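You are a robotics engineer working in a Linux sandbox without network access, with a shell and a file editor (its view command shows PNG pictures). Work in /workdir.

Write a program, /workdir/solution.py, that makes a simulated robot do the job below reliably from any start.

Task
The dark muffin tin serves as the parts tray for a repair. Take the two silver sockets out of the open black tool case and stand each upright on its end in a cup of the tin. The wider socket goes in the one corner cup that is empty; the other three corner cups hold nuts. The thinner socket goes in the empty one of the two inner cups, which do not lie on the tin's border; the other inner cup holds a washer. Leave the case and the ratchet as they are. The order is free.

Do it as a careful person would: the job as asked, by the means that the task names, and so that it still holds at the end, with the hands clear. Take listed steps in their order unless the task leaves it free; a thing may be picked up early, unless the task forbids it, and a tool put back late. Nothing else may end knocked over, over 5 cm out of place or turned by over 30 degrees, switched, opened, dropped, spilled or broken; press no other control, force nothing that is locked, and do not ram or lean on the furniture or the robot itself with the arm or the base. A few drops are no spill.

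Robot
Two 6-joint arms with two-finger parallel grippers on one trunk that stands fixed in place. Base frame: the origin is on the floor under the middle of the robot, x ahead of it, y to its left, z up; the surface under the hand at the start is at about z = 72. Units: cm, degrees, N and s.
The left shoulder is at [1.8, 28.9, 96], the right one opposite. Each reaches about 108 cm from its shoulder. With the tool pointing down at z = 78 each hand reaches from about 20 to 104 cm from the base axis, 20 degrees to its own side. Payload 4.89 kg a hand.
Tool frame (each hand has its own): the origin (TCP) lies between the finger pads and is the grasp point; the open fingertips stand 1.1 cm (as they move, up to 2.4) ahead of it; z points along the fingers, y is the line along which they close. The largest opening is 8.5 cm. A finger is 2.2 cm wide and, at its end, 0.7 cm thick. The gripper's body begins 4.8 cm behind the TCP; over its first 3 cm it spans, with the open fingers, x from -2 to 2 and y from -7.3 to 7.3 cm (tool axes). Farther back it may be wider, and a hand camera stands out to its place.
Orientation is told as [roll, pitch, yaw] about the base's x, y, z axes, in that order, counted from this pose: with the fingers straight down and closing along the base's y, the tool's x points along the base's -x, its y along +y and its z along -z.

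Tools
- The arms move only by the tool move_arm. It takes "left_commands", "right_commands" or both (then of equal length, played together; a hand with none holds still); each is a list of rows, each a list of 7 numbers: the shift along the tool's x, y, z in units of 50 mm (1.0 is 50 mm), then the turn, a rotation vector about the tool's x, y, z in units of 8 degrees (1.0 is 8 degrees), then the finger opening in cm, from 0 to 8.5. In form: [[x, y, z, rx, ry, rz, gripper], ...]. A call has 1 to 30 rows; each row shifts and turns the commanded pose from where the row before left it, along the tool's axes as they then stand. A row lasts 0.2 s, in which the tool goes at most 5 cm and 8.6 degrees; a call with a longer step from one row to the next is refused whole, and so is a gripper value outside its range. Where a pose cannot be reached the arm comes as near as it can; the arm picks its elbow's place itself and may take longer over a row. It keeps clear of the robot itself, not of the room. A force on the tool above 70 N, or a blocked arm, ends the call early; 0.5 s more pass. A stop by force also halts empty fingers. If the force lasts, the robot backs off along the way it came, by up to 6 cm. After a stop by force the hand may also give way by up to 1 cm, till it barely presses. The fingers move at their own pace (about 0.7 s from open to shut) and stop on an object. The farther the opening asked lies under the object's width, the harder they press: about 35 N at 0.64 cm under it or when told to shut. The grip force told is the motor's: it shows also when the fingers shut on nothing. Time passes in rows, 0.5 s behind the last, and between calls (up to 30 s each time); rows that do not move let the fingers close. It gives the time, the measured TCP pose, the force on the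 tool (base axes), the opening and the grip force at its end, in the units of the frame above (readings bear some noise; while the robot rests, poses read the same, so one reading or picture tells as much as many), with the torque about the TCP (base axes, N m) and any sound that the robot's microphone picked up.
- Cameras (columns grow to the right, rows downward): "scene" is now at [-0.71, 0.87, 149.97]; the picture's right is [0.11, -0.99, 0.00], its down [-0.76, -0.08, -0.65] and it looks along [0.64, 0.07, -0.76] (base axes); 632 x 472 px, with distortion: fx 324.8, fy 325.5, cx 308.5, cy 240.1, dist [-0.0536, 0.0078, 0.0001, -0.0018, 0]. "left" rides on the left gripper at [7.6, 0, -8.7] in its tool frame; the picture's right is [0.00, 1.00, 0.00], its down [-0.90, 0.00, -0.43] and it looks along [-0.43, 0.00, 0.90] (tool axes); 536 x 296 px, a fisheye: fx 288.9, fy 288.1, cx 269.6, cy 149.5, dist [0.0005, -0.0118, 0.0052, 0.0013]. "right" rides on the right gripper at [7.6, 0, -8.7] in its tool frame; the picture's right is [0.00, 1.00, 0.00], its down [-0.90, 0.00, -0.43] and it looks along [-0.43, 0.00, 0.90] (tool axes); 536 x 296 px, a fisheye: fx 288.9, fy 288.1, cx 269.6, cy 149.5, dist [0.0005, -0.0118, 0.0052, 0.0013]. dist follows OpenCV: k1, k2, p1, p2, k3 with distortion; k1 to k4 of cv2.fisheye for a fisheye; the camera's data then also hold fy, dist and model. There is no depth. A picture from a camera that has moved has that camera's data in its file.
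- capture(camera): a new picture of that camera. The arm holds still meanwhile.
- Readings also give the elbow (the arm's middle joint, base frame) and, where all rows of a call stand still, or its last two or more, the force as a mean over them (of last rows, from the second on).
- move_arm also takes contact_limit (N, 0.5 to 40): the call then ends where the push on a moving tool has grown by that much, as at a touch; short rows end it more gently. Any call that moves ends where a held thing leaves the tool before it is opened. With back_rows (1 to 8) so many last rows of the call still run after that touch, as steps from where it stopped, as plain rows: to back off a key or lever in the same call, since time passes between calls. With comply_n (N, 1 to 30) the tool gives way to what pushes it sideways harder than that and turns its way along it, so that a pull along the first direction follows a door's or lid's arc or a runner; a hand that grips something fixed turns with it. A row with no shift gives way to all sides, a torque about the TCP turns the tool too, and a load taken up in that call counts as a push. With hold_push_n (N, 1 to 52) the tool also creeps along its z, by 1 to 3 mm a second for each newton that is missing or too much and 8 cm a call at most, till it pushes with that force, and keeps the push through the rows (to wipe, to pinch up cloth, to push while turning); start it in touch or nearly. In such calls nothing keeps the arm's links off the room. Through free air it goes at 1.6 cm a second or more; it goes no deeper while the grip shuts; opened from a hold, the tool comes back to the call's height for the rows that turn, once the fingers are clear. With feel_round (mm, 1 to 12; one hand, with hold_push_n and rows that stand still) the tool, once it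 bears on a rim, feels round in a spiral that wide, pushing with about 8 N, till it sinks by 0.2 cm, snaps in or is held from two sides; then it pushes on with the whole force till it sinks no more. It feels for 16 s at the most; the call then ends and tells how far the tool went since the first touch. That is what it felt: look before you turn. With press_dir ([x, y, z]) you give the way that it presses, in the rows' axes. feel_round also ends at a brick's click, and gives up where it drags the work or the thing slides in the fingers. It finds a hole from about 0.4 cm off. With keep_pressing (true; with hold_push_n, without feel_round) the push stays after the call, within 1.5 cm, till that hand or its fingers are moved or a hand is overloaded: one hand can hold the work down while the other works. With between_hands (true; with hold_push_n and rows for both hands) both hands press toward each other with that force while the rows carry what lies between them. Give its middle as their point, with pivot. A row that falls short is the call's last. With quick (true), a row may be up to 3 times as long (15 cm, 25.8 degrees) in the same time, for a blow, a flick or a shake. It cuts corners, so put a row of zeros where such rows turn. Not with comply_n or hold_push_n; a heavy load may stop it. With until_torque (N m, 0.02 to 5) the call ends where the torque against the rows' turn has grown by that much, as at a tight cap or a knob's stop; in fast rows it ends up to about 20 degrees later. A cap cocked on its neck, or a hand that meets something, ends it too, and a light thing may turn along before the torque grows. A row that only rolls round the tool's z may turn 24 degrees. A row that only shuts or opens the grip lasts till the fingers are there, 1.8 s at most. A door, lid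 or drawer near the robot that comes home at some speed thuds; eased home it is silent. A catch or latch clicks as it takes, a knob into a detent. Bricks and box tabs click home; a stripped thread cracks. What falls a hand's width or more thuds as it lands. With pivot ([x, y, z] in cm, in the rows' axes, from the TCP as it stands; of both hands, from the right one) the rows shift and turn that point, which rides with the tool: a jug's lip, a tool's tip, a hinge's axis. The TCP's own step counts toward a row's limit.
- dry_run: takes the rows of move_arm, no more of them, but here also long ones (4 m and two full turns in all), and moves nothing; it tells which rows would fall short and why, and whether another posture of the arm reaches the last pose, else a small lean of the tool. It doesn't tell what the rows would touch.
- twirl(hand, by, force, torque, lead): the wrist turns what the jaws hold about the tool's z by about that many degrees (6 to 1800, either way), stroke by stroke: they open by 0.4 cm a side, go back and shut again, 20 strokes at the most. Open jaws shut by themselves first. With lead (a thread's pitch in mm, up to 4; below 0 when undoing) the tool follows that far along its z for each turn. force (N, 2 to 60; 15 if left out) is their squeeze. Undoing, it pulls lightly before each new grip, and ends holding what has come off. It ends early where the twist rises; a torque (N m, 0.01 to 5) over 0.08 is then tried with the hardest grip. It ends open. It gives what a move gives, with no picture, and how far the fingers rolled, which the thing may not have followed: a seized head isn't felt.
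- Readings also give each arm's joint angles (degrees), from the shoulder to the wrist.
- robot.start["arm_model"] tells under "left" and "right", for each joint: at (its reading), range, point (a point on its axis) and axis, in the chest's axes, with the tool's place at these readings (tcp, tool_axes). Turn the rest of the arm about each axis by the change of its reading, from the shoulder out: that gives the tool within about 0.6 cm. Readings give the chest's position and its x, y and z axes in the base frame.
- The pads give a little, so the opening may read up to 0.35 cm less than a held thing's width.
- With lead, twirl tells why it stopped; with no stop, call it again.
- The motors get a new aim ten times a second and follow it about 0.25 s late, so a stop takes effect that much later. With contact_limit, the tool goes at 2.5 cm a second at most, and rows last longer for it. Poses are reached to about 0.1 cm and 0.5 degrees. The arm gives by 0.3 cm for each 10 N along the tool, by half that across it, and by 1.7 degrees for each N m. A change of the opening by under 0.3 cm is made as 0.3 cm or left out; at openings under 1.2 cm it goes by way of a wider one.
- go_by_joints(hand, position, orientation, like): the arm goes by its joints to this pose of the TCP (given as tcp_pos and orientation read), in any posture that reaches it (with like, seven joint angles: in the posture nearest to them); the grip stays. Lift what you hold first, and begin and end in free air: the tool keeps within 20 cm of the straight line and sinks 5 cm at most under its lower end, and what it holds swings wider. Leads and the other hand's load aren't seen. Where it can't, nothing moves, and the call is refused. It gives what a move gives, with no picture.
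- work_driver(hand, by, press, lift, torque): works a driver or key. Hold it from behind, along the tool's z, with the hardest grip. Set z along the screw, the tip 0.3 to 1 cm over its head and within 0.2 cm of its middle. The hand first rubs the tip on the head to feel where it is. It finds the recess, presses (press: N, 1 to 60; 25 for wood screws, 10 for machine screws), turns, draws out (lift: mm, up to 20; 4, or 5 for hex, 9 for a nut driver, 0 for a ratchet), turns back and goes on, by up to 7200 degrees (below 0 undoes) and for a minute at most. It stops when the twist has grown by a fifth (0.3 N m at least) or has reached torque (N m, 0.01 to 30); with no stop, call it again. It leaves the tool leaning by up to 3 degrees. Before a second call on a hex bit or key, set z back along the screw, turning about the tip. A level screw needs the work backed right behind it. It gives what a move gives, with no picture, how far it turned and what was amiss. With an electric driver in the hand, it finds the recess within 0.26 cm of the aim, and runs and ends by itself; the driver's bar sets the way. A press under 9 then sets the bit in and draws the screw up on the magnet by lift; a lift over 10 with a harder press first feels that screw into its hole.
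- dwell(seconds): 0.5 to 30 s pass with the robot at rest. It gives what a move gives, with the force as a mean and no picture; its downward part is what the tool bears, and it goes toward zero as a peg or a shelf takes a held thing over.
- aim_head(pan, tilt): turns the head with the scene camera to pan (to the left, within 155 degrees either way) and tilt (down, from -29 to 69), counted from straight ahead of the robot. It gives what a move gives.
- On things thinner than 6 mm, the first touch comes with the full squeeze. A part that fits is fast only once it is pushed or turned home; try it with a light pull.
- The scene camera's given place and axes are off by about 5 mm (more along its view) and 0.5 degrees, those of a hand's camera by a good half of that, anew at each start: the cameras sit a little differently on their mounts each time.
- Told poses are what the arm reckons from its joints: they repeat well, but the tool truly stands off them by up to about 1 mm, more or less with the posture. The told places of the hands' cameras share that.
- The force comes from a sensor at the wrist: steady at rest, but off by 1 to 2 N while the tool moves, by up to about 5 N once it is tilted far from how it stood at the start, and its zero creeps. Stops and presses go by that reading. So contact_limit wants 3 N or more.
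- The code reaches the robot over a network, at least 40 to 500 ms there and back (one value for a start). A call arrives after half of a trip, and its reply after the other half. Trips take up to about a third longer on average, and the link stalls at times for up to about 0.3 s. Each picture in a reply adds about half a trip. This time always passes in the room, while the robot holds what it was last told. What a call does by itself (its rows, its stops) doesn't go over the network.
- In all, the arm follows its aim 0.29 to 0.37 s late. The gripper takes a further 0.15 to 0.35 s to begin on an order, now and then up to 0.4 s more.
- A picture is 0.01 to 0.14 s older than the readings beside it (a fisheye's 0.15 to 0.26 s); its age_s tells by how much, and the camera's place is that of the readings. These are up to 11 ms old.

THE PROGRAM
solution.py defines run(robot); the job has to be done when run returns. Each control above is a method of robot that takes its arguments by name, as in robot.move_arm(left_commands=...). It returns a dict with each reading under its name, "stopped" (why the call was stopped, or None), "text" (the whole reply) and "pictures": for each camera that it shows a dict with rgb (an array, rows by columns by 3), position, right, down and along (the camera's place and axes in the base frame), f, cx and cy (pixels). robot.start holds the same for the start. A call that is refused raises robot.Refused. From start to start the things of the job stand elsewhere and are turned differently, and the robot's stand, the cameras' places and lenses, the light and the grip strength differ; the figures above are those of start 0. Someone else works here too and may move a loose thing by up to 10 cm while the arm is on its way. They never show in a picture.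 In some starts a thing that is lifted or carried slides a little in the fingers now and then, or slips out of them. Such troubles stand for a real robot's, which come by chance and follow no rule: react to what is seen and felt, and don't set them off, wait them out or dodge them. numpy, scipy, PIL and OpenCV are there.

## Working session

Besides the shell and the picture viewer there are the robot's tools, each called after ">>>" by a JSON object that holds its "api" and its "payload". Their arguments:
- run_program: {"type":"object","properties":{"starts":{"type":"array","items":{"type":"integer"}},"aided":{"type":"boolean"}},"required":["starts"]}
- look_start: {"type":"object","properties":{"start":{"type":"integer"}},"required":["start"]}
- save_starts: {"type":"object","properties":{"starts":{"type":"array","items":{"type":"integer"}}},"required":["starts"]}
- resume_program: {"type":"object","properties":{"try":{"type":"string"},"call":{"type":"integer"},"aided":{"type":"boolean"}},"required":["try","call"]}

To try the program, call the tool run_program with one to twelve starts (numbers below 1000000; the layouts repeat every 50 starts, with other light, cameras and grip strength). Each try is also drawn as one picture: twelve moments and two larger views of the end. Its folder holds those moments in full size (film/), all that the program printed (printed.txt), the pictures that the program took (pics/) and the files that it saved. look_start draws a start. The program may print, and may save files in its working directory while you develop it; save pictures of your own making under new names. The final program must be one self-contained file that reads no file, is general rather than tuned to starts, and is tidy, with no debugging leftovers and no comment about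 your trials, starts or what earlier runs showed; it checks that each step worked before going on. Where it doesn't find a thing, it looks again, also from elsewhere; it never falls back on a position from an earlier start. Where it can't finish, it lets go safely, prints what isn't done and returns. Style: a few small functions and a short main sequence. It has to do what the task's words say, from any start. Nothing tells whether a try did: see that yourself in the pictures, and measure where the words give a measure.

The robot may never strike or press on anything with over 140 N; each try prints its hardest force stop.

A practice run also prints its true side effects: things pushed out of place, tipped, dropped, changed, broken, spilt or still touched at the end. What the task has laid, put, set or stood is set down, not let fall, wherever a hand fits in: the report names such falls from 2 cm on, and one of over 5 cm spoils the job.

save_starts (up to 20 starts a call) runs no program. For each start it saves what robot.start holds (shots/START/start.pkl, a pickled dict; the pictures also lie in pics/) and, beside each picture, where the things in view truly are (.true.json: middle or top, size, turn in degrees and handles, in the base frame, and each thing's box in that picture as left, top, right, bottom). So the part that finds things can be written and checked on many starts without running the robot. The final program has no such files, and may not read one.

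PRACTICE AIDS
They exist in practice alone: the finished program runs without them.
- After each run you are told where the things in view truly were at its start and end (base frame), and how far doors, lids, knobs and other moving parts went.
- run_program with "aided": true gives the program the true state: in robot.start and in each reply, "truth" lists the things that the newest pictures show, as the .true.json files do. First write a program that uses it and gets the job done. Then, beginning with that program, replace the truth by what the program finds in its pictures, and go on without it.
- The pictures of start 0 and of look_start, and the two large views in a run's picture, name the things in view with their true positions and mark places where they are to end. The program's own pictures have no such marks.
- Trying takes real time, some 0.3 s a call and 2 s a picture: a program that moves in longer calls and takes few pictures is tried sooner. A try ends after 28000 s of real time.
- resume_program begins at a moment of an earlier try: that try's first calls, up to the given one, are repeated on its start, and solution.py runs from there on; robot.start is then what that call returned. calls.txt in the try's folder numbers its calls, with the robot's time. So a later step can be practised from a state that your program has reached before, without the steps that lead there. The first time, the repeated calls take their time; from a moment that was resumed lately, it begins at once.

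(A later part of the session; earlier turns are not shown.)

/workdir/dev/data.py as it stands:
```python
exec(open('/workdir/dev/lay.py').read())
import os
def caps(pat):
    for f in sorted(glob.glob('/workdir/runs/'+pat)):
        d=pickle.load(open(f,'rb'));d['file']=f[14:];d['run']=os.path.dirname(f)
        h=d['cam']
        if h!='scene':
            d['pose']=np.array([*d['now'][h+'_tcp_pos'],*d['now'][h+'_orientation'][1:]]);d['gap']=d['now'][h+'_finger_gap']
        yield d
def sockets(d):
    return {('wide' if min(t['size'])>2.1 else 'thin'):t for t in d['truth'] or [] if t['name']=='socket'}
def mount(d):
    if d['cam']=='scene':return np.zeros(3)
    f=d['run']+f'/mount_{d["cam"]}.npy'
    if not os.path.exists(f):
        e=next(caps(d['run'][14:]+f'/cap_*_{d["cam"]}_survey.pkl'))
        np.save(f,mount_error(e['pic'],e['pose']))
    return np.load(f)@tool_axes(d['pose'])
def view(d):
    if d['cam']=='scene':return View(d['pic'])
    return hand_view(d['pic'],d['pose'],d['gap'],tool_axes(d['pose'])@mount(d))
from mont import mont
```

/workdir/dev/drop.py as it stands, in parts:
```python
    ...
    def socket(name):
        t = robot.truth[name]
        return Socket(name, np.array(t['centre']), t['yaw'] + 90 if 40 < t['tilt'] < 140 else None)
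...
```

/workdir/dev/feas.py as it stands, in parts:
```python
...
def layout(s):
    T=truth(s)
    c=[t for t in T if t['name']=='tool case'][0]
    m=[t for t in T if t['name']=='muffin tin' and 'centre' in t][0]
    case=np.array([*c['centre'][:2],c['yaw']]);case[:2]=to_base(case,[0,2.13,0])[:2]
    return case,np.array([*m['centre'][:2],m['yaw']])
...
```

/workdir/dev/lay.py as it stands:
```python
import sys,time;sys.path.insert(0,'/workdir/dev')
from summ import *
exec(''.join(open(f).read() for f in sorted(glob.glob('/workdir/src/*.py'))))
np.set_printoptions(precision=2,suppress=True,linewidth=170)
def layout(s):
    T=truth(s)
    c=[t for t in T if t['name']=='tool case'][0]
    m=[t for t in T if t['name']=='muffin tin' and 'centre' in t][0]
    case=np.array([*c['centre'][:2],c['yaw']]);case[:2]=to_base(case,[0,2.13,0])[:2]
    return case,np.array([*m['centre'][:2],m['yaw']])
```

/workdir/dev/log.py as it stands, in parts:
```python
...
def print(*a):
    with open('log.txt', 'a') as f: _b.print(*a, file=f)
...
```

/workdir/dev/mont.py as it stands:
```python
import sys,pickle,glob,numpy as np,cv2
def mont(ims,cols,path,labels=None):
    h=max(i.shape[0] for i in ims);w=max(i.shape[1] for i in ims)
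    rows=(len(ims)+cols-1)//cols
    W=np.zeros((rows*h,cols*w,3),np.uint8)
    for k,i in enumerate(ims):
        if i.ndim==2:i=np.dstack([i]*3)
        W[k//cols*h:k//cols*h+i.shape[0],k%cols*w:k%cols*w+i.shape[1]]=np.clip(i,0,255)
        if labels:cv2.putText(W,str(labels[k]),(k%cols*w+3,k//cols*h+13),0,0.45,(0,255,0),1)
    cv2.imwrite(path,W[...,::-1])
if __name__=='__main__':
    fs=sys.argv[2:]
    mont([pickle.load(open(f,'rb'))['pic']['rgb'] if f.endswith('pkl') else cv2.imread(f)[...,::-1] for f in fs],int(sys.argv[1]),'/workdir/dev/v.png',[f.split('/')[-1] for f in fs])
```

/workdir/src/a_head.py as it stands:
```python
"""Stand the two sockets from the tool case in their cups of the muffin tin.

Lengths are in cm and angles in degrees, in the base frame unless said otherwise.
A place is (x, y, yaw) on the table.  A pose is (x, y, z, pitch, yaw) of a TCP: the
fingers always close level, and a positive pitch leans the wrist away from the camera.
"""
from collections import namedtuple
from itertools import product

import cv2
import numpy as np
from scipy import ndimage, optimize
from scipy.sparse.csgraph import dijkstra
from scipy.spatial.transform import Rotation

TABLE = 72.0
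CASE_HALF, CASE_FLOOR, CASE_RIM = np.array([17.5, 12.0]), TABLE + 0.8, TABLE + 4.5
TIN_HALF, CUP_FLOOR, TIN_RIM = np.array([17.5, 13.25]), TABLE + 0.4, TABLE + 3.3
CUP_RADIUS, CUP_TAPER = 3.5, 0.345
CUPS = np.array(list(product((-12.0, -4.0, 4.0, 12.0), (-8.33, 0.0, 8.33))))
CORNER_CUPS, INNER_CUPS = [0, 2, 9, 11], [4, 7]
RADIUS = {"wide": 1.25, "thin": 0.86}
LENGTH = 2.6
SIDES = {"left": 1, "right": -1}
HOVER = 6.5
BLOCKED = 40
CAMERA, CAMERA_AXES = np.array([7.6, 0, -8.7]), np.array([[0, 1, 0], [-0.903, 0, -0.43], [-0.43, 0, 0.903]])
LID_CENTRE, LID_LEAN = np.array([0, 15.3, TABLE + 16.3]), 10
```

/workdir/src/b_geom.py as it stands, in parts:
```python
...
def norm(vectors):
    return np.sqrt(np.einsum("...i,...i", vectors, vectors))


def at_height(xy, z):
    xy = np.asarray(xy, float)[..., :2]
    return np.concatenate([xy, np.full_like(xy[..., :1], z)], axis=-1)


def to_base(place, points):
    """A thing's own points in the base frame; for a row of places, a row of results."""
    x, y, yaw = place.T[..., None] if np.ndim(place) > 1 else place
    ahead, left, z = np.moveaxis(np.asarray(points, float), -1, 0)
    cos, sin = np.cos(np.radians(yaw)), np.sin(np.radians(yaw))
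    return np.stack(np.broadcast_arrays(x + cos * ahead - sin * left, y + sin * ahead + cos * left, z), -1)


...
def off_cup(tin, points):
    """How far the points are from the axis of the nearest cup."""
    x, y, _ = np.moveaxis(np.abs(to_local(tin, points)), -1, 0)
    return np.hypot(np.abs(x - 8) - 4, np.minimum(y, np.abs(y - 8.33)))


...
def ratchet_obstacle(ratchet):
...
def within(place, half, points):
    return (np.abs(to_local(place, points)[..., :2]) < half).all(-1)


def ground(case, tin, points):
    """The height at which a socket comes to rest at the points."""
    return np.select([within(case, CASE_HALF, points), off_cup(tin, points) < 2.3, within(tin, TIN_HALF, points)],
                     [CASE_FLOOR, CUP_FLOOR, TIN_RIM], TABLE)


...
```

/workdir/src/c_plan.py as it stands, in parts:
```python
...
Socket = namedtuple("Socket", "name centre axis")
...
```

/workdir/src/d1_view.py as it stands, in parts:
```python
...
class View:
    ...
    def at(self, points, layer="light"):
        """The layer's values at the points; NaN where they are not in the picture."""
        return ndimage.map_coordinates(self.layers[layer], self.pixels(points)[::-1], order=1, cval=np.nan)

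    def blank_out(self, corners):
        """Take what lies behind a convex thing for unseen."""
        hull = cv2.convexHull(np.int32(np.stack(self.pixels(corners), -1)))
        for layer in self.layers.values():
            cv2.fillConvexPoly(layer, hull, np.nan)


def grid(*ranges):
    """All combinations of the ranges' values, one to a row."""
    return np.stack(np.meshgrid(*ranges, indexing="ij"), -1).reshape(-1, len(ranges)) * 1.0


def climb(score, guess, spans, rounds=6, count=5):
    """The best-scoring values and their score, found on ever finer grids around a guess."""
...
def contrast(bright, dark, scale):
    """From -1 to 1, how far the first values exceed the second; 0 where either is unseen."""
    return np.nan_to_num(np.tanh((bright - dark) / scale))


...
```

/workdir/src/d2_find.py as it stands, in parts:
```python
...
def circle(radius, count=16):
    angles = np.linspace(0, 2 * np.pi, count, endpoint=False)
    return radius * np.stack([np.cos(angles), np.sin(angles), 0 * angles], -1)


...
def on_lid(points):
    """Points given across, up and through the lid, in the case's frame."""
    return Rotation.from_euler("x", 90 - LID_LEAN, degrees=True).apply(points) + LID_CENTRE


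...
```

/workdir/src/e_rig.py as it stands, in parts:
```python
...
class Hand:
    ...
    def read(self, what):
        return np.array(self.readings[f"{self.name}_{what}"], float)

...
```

View /workdir/dev/v.png

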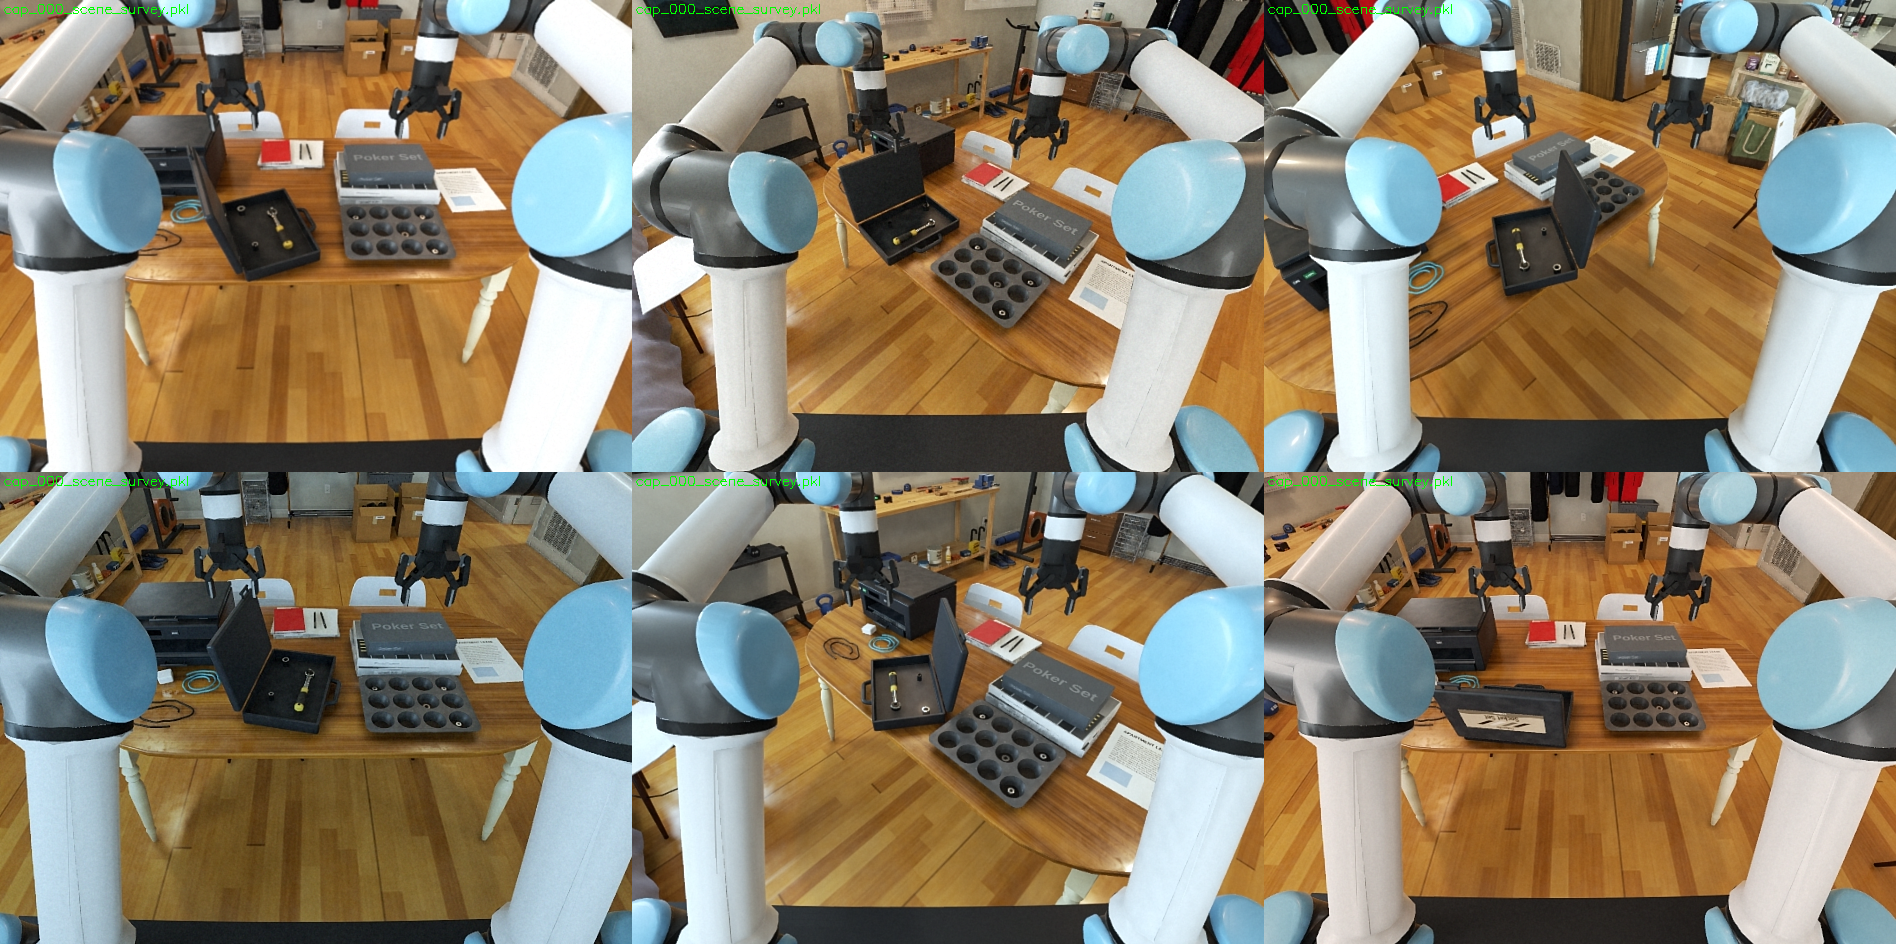

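```bash
cd /workdir && python - <<'E'
import re
p='src/b_geom.py';s=open(p).read()
s=s.replace('''    """The height at which a socket comes to rest at the points."""
    return np.select([within(case, CASE_HALF, points), off_cup(tin, points) < 2.3, within(tin, TIN_HALF, points)],
                     [CASE_FLOOR, CUP_FLOOR, TIN_RIM], TABLE)''','''    """The height of what bears a socket at the points; NaN on the cups' slopes."""
    off = off_cup(tin, points)
    return np.select([within(case, CASE_HALF, points), off < 1.8, off < 3, within(tin, TIN_HALF, points)],
                     [CASE_FLOOR, CUP_FLOOR, np.nan, TIN_RIM], TABLE)''')
open(p,'w').write(s)
E
cat > src/d3_sock.py <<'E'


# ---------------------------------------------------------------- finding the sockets

def all_round(contrasts):
    """A rating of an outline that is high only if none of its parts is missing."""
    return (contrasts.mean(-1) + contrasts.min(-1)) / 2


def fit_standing(view, name, spot):
    """How well a standing socket fits near a spot on the ground, by the evenly bright rim of its top."""
    def fit(centres):
        tops = at_height(centres, spot[2] + LENGTH)[:, None]
        rim, inside, outside, around = (view.at(tops + circle(share * RADIUS[name], 24), "white")
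                                        for share in (0.82, 0.92, 1.08, 1.22))
        edge = 0.7 * contrast(rim, around, 0.5) + 0.3 * contrast(inside, outside, 0.4)
        return all_round(edge.reshape(-1, 8, 3).mean(-1)) - 1.5 * np.nan_to_num(rim.std(-1), nan=1)

    centre, quality = climb(fit, spot[:2], (1, 1), 3, 15)
    return quality, Socket(name, at_height(centre, spot[2] + LENGTH / 2), None)


def fit_lying(view, name, spot):
    """How well a lying socket fits near a spot on the ground, by the bright band along its back."""
    radius = RADIUS[name]

    def fit(places):
        def white(along=np.linspace(-1.1, 1.1, 5), across=np.linspace(-0.5, 0.5, 4)):
            points = to_base(places, grid(along, np.multiply(across, radius), spot[2] + 1.7 * radius))
            return view.at(points, "white").reshape(len(places), len(along), -1)

        band = white()
        ends = contrast(band[:, ::4], white(along=(-1.6, 1.6)), 0.6).mean(2)
        sides = contrast(band.mean(2, keepdims=True), white(across=(-1.1, 1.1)), 0.6).mean(1)
        return all_round(np.hstack([ends, sides])) - np.nan_to_num(band.std(1), nan=1).mean(1)

    places = grid(*spot[:2, None] + np.linspace(-0.8, 0.8, 7), range(0, 180, 12))
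    (*centre, axis), quality = climb(fit, places[fit(places).argmax()], (0.2, 0.2, 8), 3)
    return quality, Socket(name, at_height(centre, spot[2] + radius), axis)


def bright_spots(view, centre, reach, height):
    """The spots at a height around a centre over which something small shines, the brightest first."""
    side = np.arange(-reach, reach, 0.25)
    area = at_height(centre[:2] + grid(side, side), height)
    white = np.nan_to_num(view.at(area + [0, 0, 2.2], "white"), nan=3).reshape(len(side), -1)
    filled = ndimage.grey_closing(white, 7)
    shine = ndimage.gaussian_filter(filled - ndimage.grey_opening(filled, 14), 2.5)
    peaks = np.flatnonzero((shine > 0.15) & (shine == ndimage.maximum_filter(shine, 9)))
    return area[peaks[np.argsort(-shine.flat[peaks])]]


def find_sockets(view, case, tin, centre, reach):
    """For each bright spot around a centre, how well a socket fits there, and that socket."""
    for height in (CUP_FLOOR, TIN_RIM):
        for spot in bright_spots(view, centre, reach, height)[:40]:
            spot = at_height(spot, ground(case, tin, spot))
            if abs(spot[2] - height) < 1:
                standing, lying = (max((fit(view, name, spot) for name in RADIUS), key=first)
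                                   for fit in (fit_standing, fit_lying))
                yield standing if standing[0] > 0.7 * lying[0] else lying
E
sed -i 's/^from itertools import product/from itertools import product\nfrom operator import itemgetter/' src/a_head.py
echo 'first = itemgetter(0)' >> src/a_head.py
cat > dev/t4.py <<'E'
exec(open('dev/data.py').read())
R=[];FP=[]
for d in caps(sys.argv[1]):
    if d['cam']=='scene' or d['tag'][:4] not in('surv','look','afte'):continue
    case,tin=layout(int(d['run'].split('start')[1])%50);rat=ratchet_obstacle([*to_base(case,[0,-4,0])[:2],case[2]])
    v=view(d);surv=d['tag']=='survey'
    if surv:v.blank_out(to_base(case,on_lid(grid((-17.5,17.5),(-12,12),(-1.25,1.25)))))
    T=sockets(d)
    if not surv and d['tag'][-4:] not in T:continue
    C=list(find_sockets(v,case,tin,(case+tin)/2 if surv else np.array(T[d['tag'][-4:]]['centre']),50 if surv else 12))
    full=to_base(tin,at_height(CUPS[[2,9,11,7]],0))
    near=lambda c,t:norm((c[1].centre-t['centre'])[:2])<2.5
    for c in C:
        if c[0]>.3 and not any(near(c,t) for t in T.values()) and rat(c[1].centre)>.4:FP.append((c[0],d['file'],c[1].name,c[1].centre,c[1].axis,norm((full-c[1].centre)[:,:2]).min()<2.5))
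    for n,t in T.items():
        if not surv and n!=d['tag'][-4:]:continue
        c=np.array(t['centre']);sl=np.degrees(np.arctan2(norm((v.position-c)[:2]),(v.position-c)[2]))
        if np.isnan(v.at(c[None]+circle(1.5))).any() or sl>32:continue
        ly=60<t['tilt']<120
        sp=at_height(c,np.nan_to_num(ground(case,tin,c),nan=TIN_RIM));o='thin' if n=='wide' else 'wide'
        q=[f(v,m,sp)[0] for m in (n,o) for f in (fit_standing,fit_lying)]
        g=max([x for x in C if near(x,t)],key=first,default=None)
        ok=g is not None and g[1].name==n and (g[1].axis is not None)==ly
        R.append((surv,'L' if ly else 'D' if t['tilt']>120 else 'U',n,q,g[0] if g else -1,ok,norm(g[1].centre-c) if ok else 0,d['file']))
pickle.dump((R,FP),open('/tmp/t4.pkl','wb'))
for a,b,n in product((0,1),'UDL',RADIUS):
    r=[x for x in R if x[:3]==(a,b,n)]
    if r:
        q=np.array([x[3] for x in r]);print('survey' if a else 'close',b,n,len(r),'ok',sum(x[5] for x in r),'min',q.min(0),'med',np.median(q,0),'max',q.max(0),'err',np.percentile([x[6] for x in r],[50,100]))
for x in [x for x in R if (not x[5] and x[4]>.3) or (not x[0] and x[4]<.65) or (x[4]<.3 and max(x[3])>.4)][:20]:print('BAD',x[1:3],np.array(x[3]),'%.2f'%x[4],x[5],x[7])
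for incup in (0,1):
  for x in sorted([f for f in FP if f[5]==incup],key=first)[::-1][:8]:print('FP %.2f'%x[0],*x[1:])
print(len(FP))
E
time python dev/t4.py '00[5-7]*/cap*'
```

```text
close U wide 46 ok 46 min [ 0.95 -0.34 -0.79 -0.37] med [ 0.97 -0.1  -0.15 -0.14] max [ 0.99  0.65 -0.03  0.3 ] err [0.08 0.19]
close U thin 40 ok 40 min [ 0.89 -0.26 -0.5  -0.26] med [ 0.96 -0.1  -0.22 -0.05] max [0.98 0.1  0.05 0.11] err [0.08 0.18]
close D wide 6 ok 6 min [0.96 0.89 0.18 0.51] med [0.97 0.9  0.18 0.52] max [0.98 0.91 0.19 0.53] err [0.07 0.2 ]
close D thin 2 ok 2 min [ 0.95 -0.2  -0.33 -0.15] med [ 0.96 -0.17 -0.3  -0.14] max [ 0.96 -0.14 -0.28 -0.12] err [0.11 0.11]
close L wide 14 ok 9 min [-0.69  0.66 -0.41  0.57] med [-0.18  0.9  -0.02  0.88] max [0.1  0.95 0.19 0.94] err [0.11 0.35]
close L thin 10 ok 10 min [-0.09  0.72 -0.85  0.53] med [-0.04  0.94 -0.81  0.87] max [ 0.02  0.97 -0.4   0.91] err [0.19 0.28]
survey U wide 39 ok 31 min [-0.49 -0.17 -0.97 -0.13] med [ 0.86  0.01 -0.54  0.05] max [0.95 0.52 0.43 0.37] err [0.12 0.41]
survey U thin 51 ok 29 min [-0.13 -0.15 -0.47 -0.18] med [ 0.72 -0.04  0.44 -0.05] max [0.85 0.23 0.84 0.37] err [0.11 0.53]
survey D wide 19 ok 15 min [-0.11 -0.18 -0.07 -0.19] med [0.89 0.8  0.15 0.49] max [0.96 0.84 0.28 0.71] err [0.13 0.33]
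survey D thin 6 ok 6 min [ 0.68 -0.21  0.16 -0.18] med [ 0.82 -0.17  0.24 -0.16] max [ 0.85 -0.07  0.42 -0.05] err [0.19 0.23]
survey L wide 16 ok 10 min [-0.48  0.74 -0.17  0.69] med [-0.    0.88  0.1   0.82] max [0.29 0.96 0.25 0.94] err [0.22 0.37]
survey L thin 14 ok 3 min [-0.19  0.78 -0.58  0.6 ] med [ 0.03  0.93 -0.5   0.87] max [ 0.11  0.96 -0.23  0.9 ] err [0.   0.18]
BAD ('L', 'wide') [-0.28  0.82  0.12  0.89] 0.89 False 005_start0/cap_013_left_survey.pkl
BAD ('L', 'wide') [-0.23  0.76  0.08  0.82] 0.82 False 005_start0/cap_014_right_survey.pkl
BAD ('L', 'wide') [-0.36  0.85  0.07  0.91] 0.91 False 005_start0/cap_019_left_survey.pkl
BAD ('L', 'wide') [-0.26  0.74  0.05  0.82] 0.82 False 005_start0/cap_020_right_survey.pkl
BAD ('U', 'thin') [0.55 0.17 0.61 0.16] 0.62 False 005_start28/cap_001_left_survey.pkl
BAD ('U', 'thin') [0.59 0.23 0.14 0.37] -1.00 False 005_start28/cap_010_left_survey.pkl
BAD ('U', 'thin') [ 0.8  -0.05  0.56 -0.09] -1.00 False 005_start28/cap_020_right_survey.pkl
BAD ('U', 'thin') [0.5  0.17 0.63 0.24] 0.64 False 006_start0/cap_009_left_survey.pkl
BAD ('U', 'wide') [ 0.35  0.52 -0.38  0.36] -1.00 False 006_start0/cap_010_right_survey.pkl
BAD ('U', 'wide') [-0.01  0.52 -0.42  0.37] 0.52 False 006_start0/cap_016_right_survey.pkl
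BAD ('U', 'wide') [-0.05  0.1   0.43  0.16] -1.00 False 006_start14/cap_011_right_survey.pkl
BAD ('U', 'thin') [0.72 0.16 0.81 0.13] 0.82 False 006_start14/cap_011_right_survey.pkl
BAD ('U', 'thin') [0.54 0.14 0.6  0.08] 0.59 False 006_start28/cap_001_left_survey.pkl
BAD ('U', 'thin') [0.51 0.16 0.59 0.16] 0.59 False 006_start28/cap_006_left_survey.pkl
BAD ('L', 'wide') [-0.21  0.71 -0.17  0.9 ] 0.91 False 007_start2/cap_011_right_lookwide.pkl
BAD ('L', 'thin') [ 0.04  0.93 -0.52  0.85] -1.00 False 007_start2/cap_017_right_survey.pkl
BAD ('L', 'thin') [ 0.04  0.93 -0.4   0.89] -1.00 False 007_start2/cap_021_right_survey.pkl
BAD ('L', 'thin') [ 0.05  0.91 -0.38  0.87] -1.00 False 007_start2/cap_025_right_survey.pkl
BAD ('L', 'thin') [ 0.03  0.93 -0.47  0.88] -1.00 False 007_start2/cap_029_right_survey.pkl
BAD ('L', 'thin') [ 0.02  0.96 -0.41  0.87] -1.00 False 007_start2/cap_033_right_survey.pkl
FP 0.87 005_start24/cap_019_right_afterthin.pkl thin [100.58 -12.31  76.6 ] None False
FP 0.87 007_start22/cap_026_left_lookthin.pkl thin [ 67.64 -30.17  76.6 ] None False
FP 0.84 007_start31/cap_021_right_lookthin.pkl thin [ 74.19 -29.46  76.6 ] None False
FP 0.84 005_start4/cap_001_left_survey.pkl thin [ 81.76 -13.72  76.6 ] None False
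FP 0.81 005_start17/cap_008_left_afterthin.pkl thin [ 71.71 -15.31  76.6 ] None False
FP 0.81 005_start4/cap_013_left_survey.pkl thin [ 81.72 -13.72  76.6 ] None False
FP 0.78 005_start24/cap_002_right_survey.pkl thin [100.45 -24.53  76.6 ] None False
FP 0.77 007_start2/cap_028_right_survey.pkl thin [ 82.82 -13.79  76.6 ] None False
FP 0.94 007_start2/cap_017_right_survey.pkl wide [ 75.11 -33.15  73.7 ] None True
FP 0.94 005_start17/cap_011_right_survey.pkl wide [ 58.16 -19.96  73.7 ] None True
FP 0.93 007_start31/cap_031_right_survey.pkl wide [ 74.83 -32.86  73.7 ] None True
FP 0.93 007_start31/cap_006_right_survey.pkl wide [ 74.29 -32.86  73.7 ] None True
FP 0.93 006_start0/cap_016_right_survey.pkl wide [ 78.97 -32.72  73.7 ] None True
FP 0.93 005_start17/cap_002_right_survey.pkl wide [ 58.12 -19.96  73.7 ] None True
FP 0.93 007_start22/cap_048_right_survey.pkl wide [ 69.72 -33.15  73.7 ] None True
FP 0.93 007_start22/cap_006_right_survey.pkl wide [ 69.79 -32.9   73.7 ] None True
621
real	4m50.478s
user	5m13.627s
sys	0m2.884s
```

```bash
cd /workdir && cat > /tmp/a.py <<'E'
exec(open('dev/data.py').read())
P={'wide':[],'thin':[]};S=[]
for d in caps('00[5-7]*/cap*'):
    if d['cam']=='scene' or d['tag'][:4] not in('surv','look','afte'):continue
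    v=view(d);case,tin=layout(int(d['run'].split('start')[1])%50)
    v.blank_out(to_base(case,on_lid(grid((-17.5,17.5),(-12,12),(-1.25,1.25))))) if d['tag']=='survey' else 0
    K=[np.array(t['centre']) for k,t in d['known'].items() if k in RADIUS]
    for i in CORNER_CUPS+INNER_CUPS:
        c=to_base(tin,[*CUPS[i],73.]);sl=np.degrees(np.arctan2(norm((v.position-c)[:2]),(v.position-c)[2]))
        if sl>38 or any(norm((k-c)[:2])<5 for k in K):continue
        f=grid(np.linspace(-2,2,21),np.linspace(-2,2,21),0);f=f[norm(f)<=2]
        w=v.at(c+f+[.2,.1,0],'white')
        if np.isfinite(w).all():S.append((i in(0,4),d['tag']=='survey',sl,np.ptp(np.percentile(w,(50,95))),np.ptp(np.percentile(w,(30,90))),d['file'],i))
    for n,t in sockets(d).items():
        c=np.array(t['centre'])
        if 60<t['tilt']<120 and d['tag'][-4:]==n:
            a=np.arange(-1.8,1.81,.2)
            w=v.at(to_base(np.array([*c[:2],t['yaw']+90]),grid(np.linspace(-1,1,5),a,c[2]+.7*RADIUS[n])),'white').reshape(5,-1).mean(0)
            P[n].append(w)
for n in P:
    print(n)
    for w in P[n][::2]:print(' '.join('%3.0f'%x for x in np.exp(w)))
for e,s in product((0,1),(0,1)):
    r=np.array([x[3:5] for x in S if x[:2]==(e,s)]);print('empty',e,'survey',s,len(r),np.percentile(r,[0,2,10,50,90,98,100],axis=0).T.round(2).tolist())
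E
python /tmp/a.py
```

```text
wide
 21  20  20  23  20  21  22  21  67 141 133 118 102  35  26  29  31  32  34
 46  41  37  37  37  49 147 163 172 164 155  91  46  50  45  37  41  42  45
 36  35  34  32  35  48  49  66 138 168 177 183 188 196 114  61  36  40  43
 23  21  19  24  45 112 165 147 177 172 167 158 101  85  57  48  24  21  22
 20  18  40  45  63 178 165 184 170 179 168 125  96  62  44  28  28  28  26
 35  39  49  63  77 195 250 213 132 186 182 180 160  82  42  43  45  48  50
 55  57  62  68  69 174 241 127 148 210 191 182 197 154  42  37  37  37  40
thin
 31  31  31  29  26  25  43  42 143 157 161 165  75  55  16  14  16  24  41
 30  30  28  25  22  29  39  68 126 149 144 146  63  42  12  13  19  28  43
 29  29  28  25  22  28  41  65 113 149 150 145  64  43  13  14  19  28  43
 33  33  32  30  27  29  45  65 145 159 158 158  70  47  14  15  18  29  45
 25  26  24  21  20  24  36  56  91 128 134 132  58  37  12  12  16  23  36
empty 0 survey 0 53 [[1.41, 1.42, 1.51, 1.69, 1.79, 1.83, 1.9], [1.53, 1.54, 1.58, 1.73, 1.84, 1.93, 1.98]]
empty 0 survey 1 275 [[0.79, 1.05, 1.26, 1.51, 1.67, 1.75, 1.82], [1.11, 1.32, 1.41, 1.58, 1.71, 1.76, 1.79]]
empty 1 survey 0 20 [[0.11, 0.11, 0.12, 0.13, 0.16, 0.17, 0.17], [0.15, 0.15, 0.16, 0.18, 0.33, 0.36, 0.36]]
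empty 1 survey 1 119 [[0.07, 0.09, 0.11, 0.14, 0.37, 0.96, 1.02], [0.09, 0.1, 0.12, 0.17, 0.26, 0.9, 1.2]]
```

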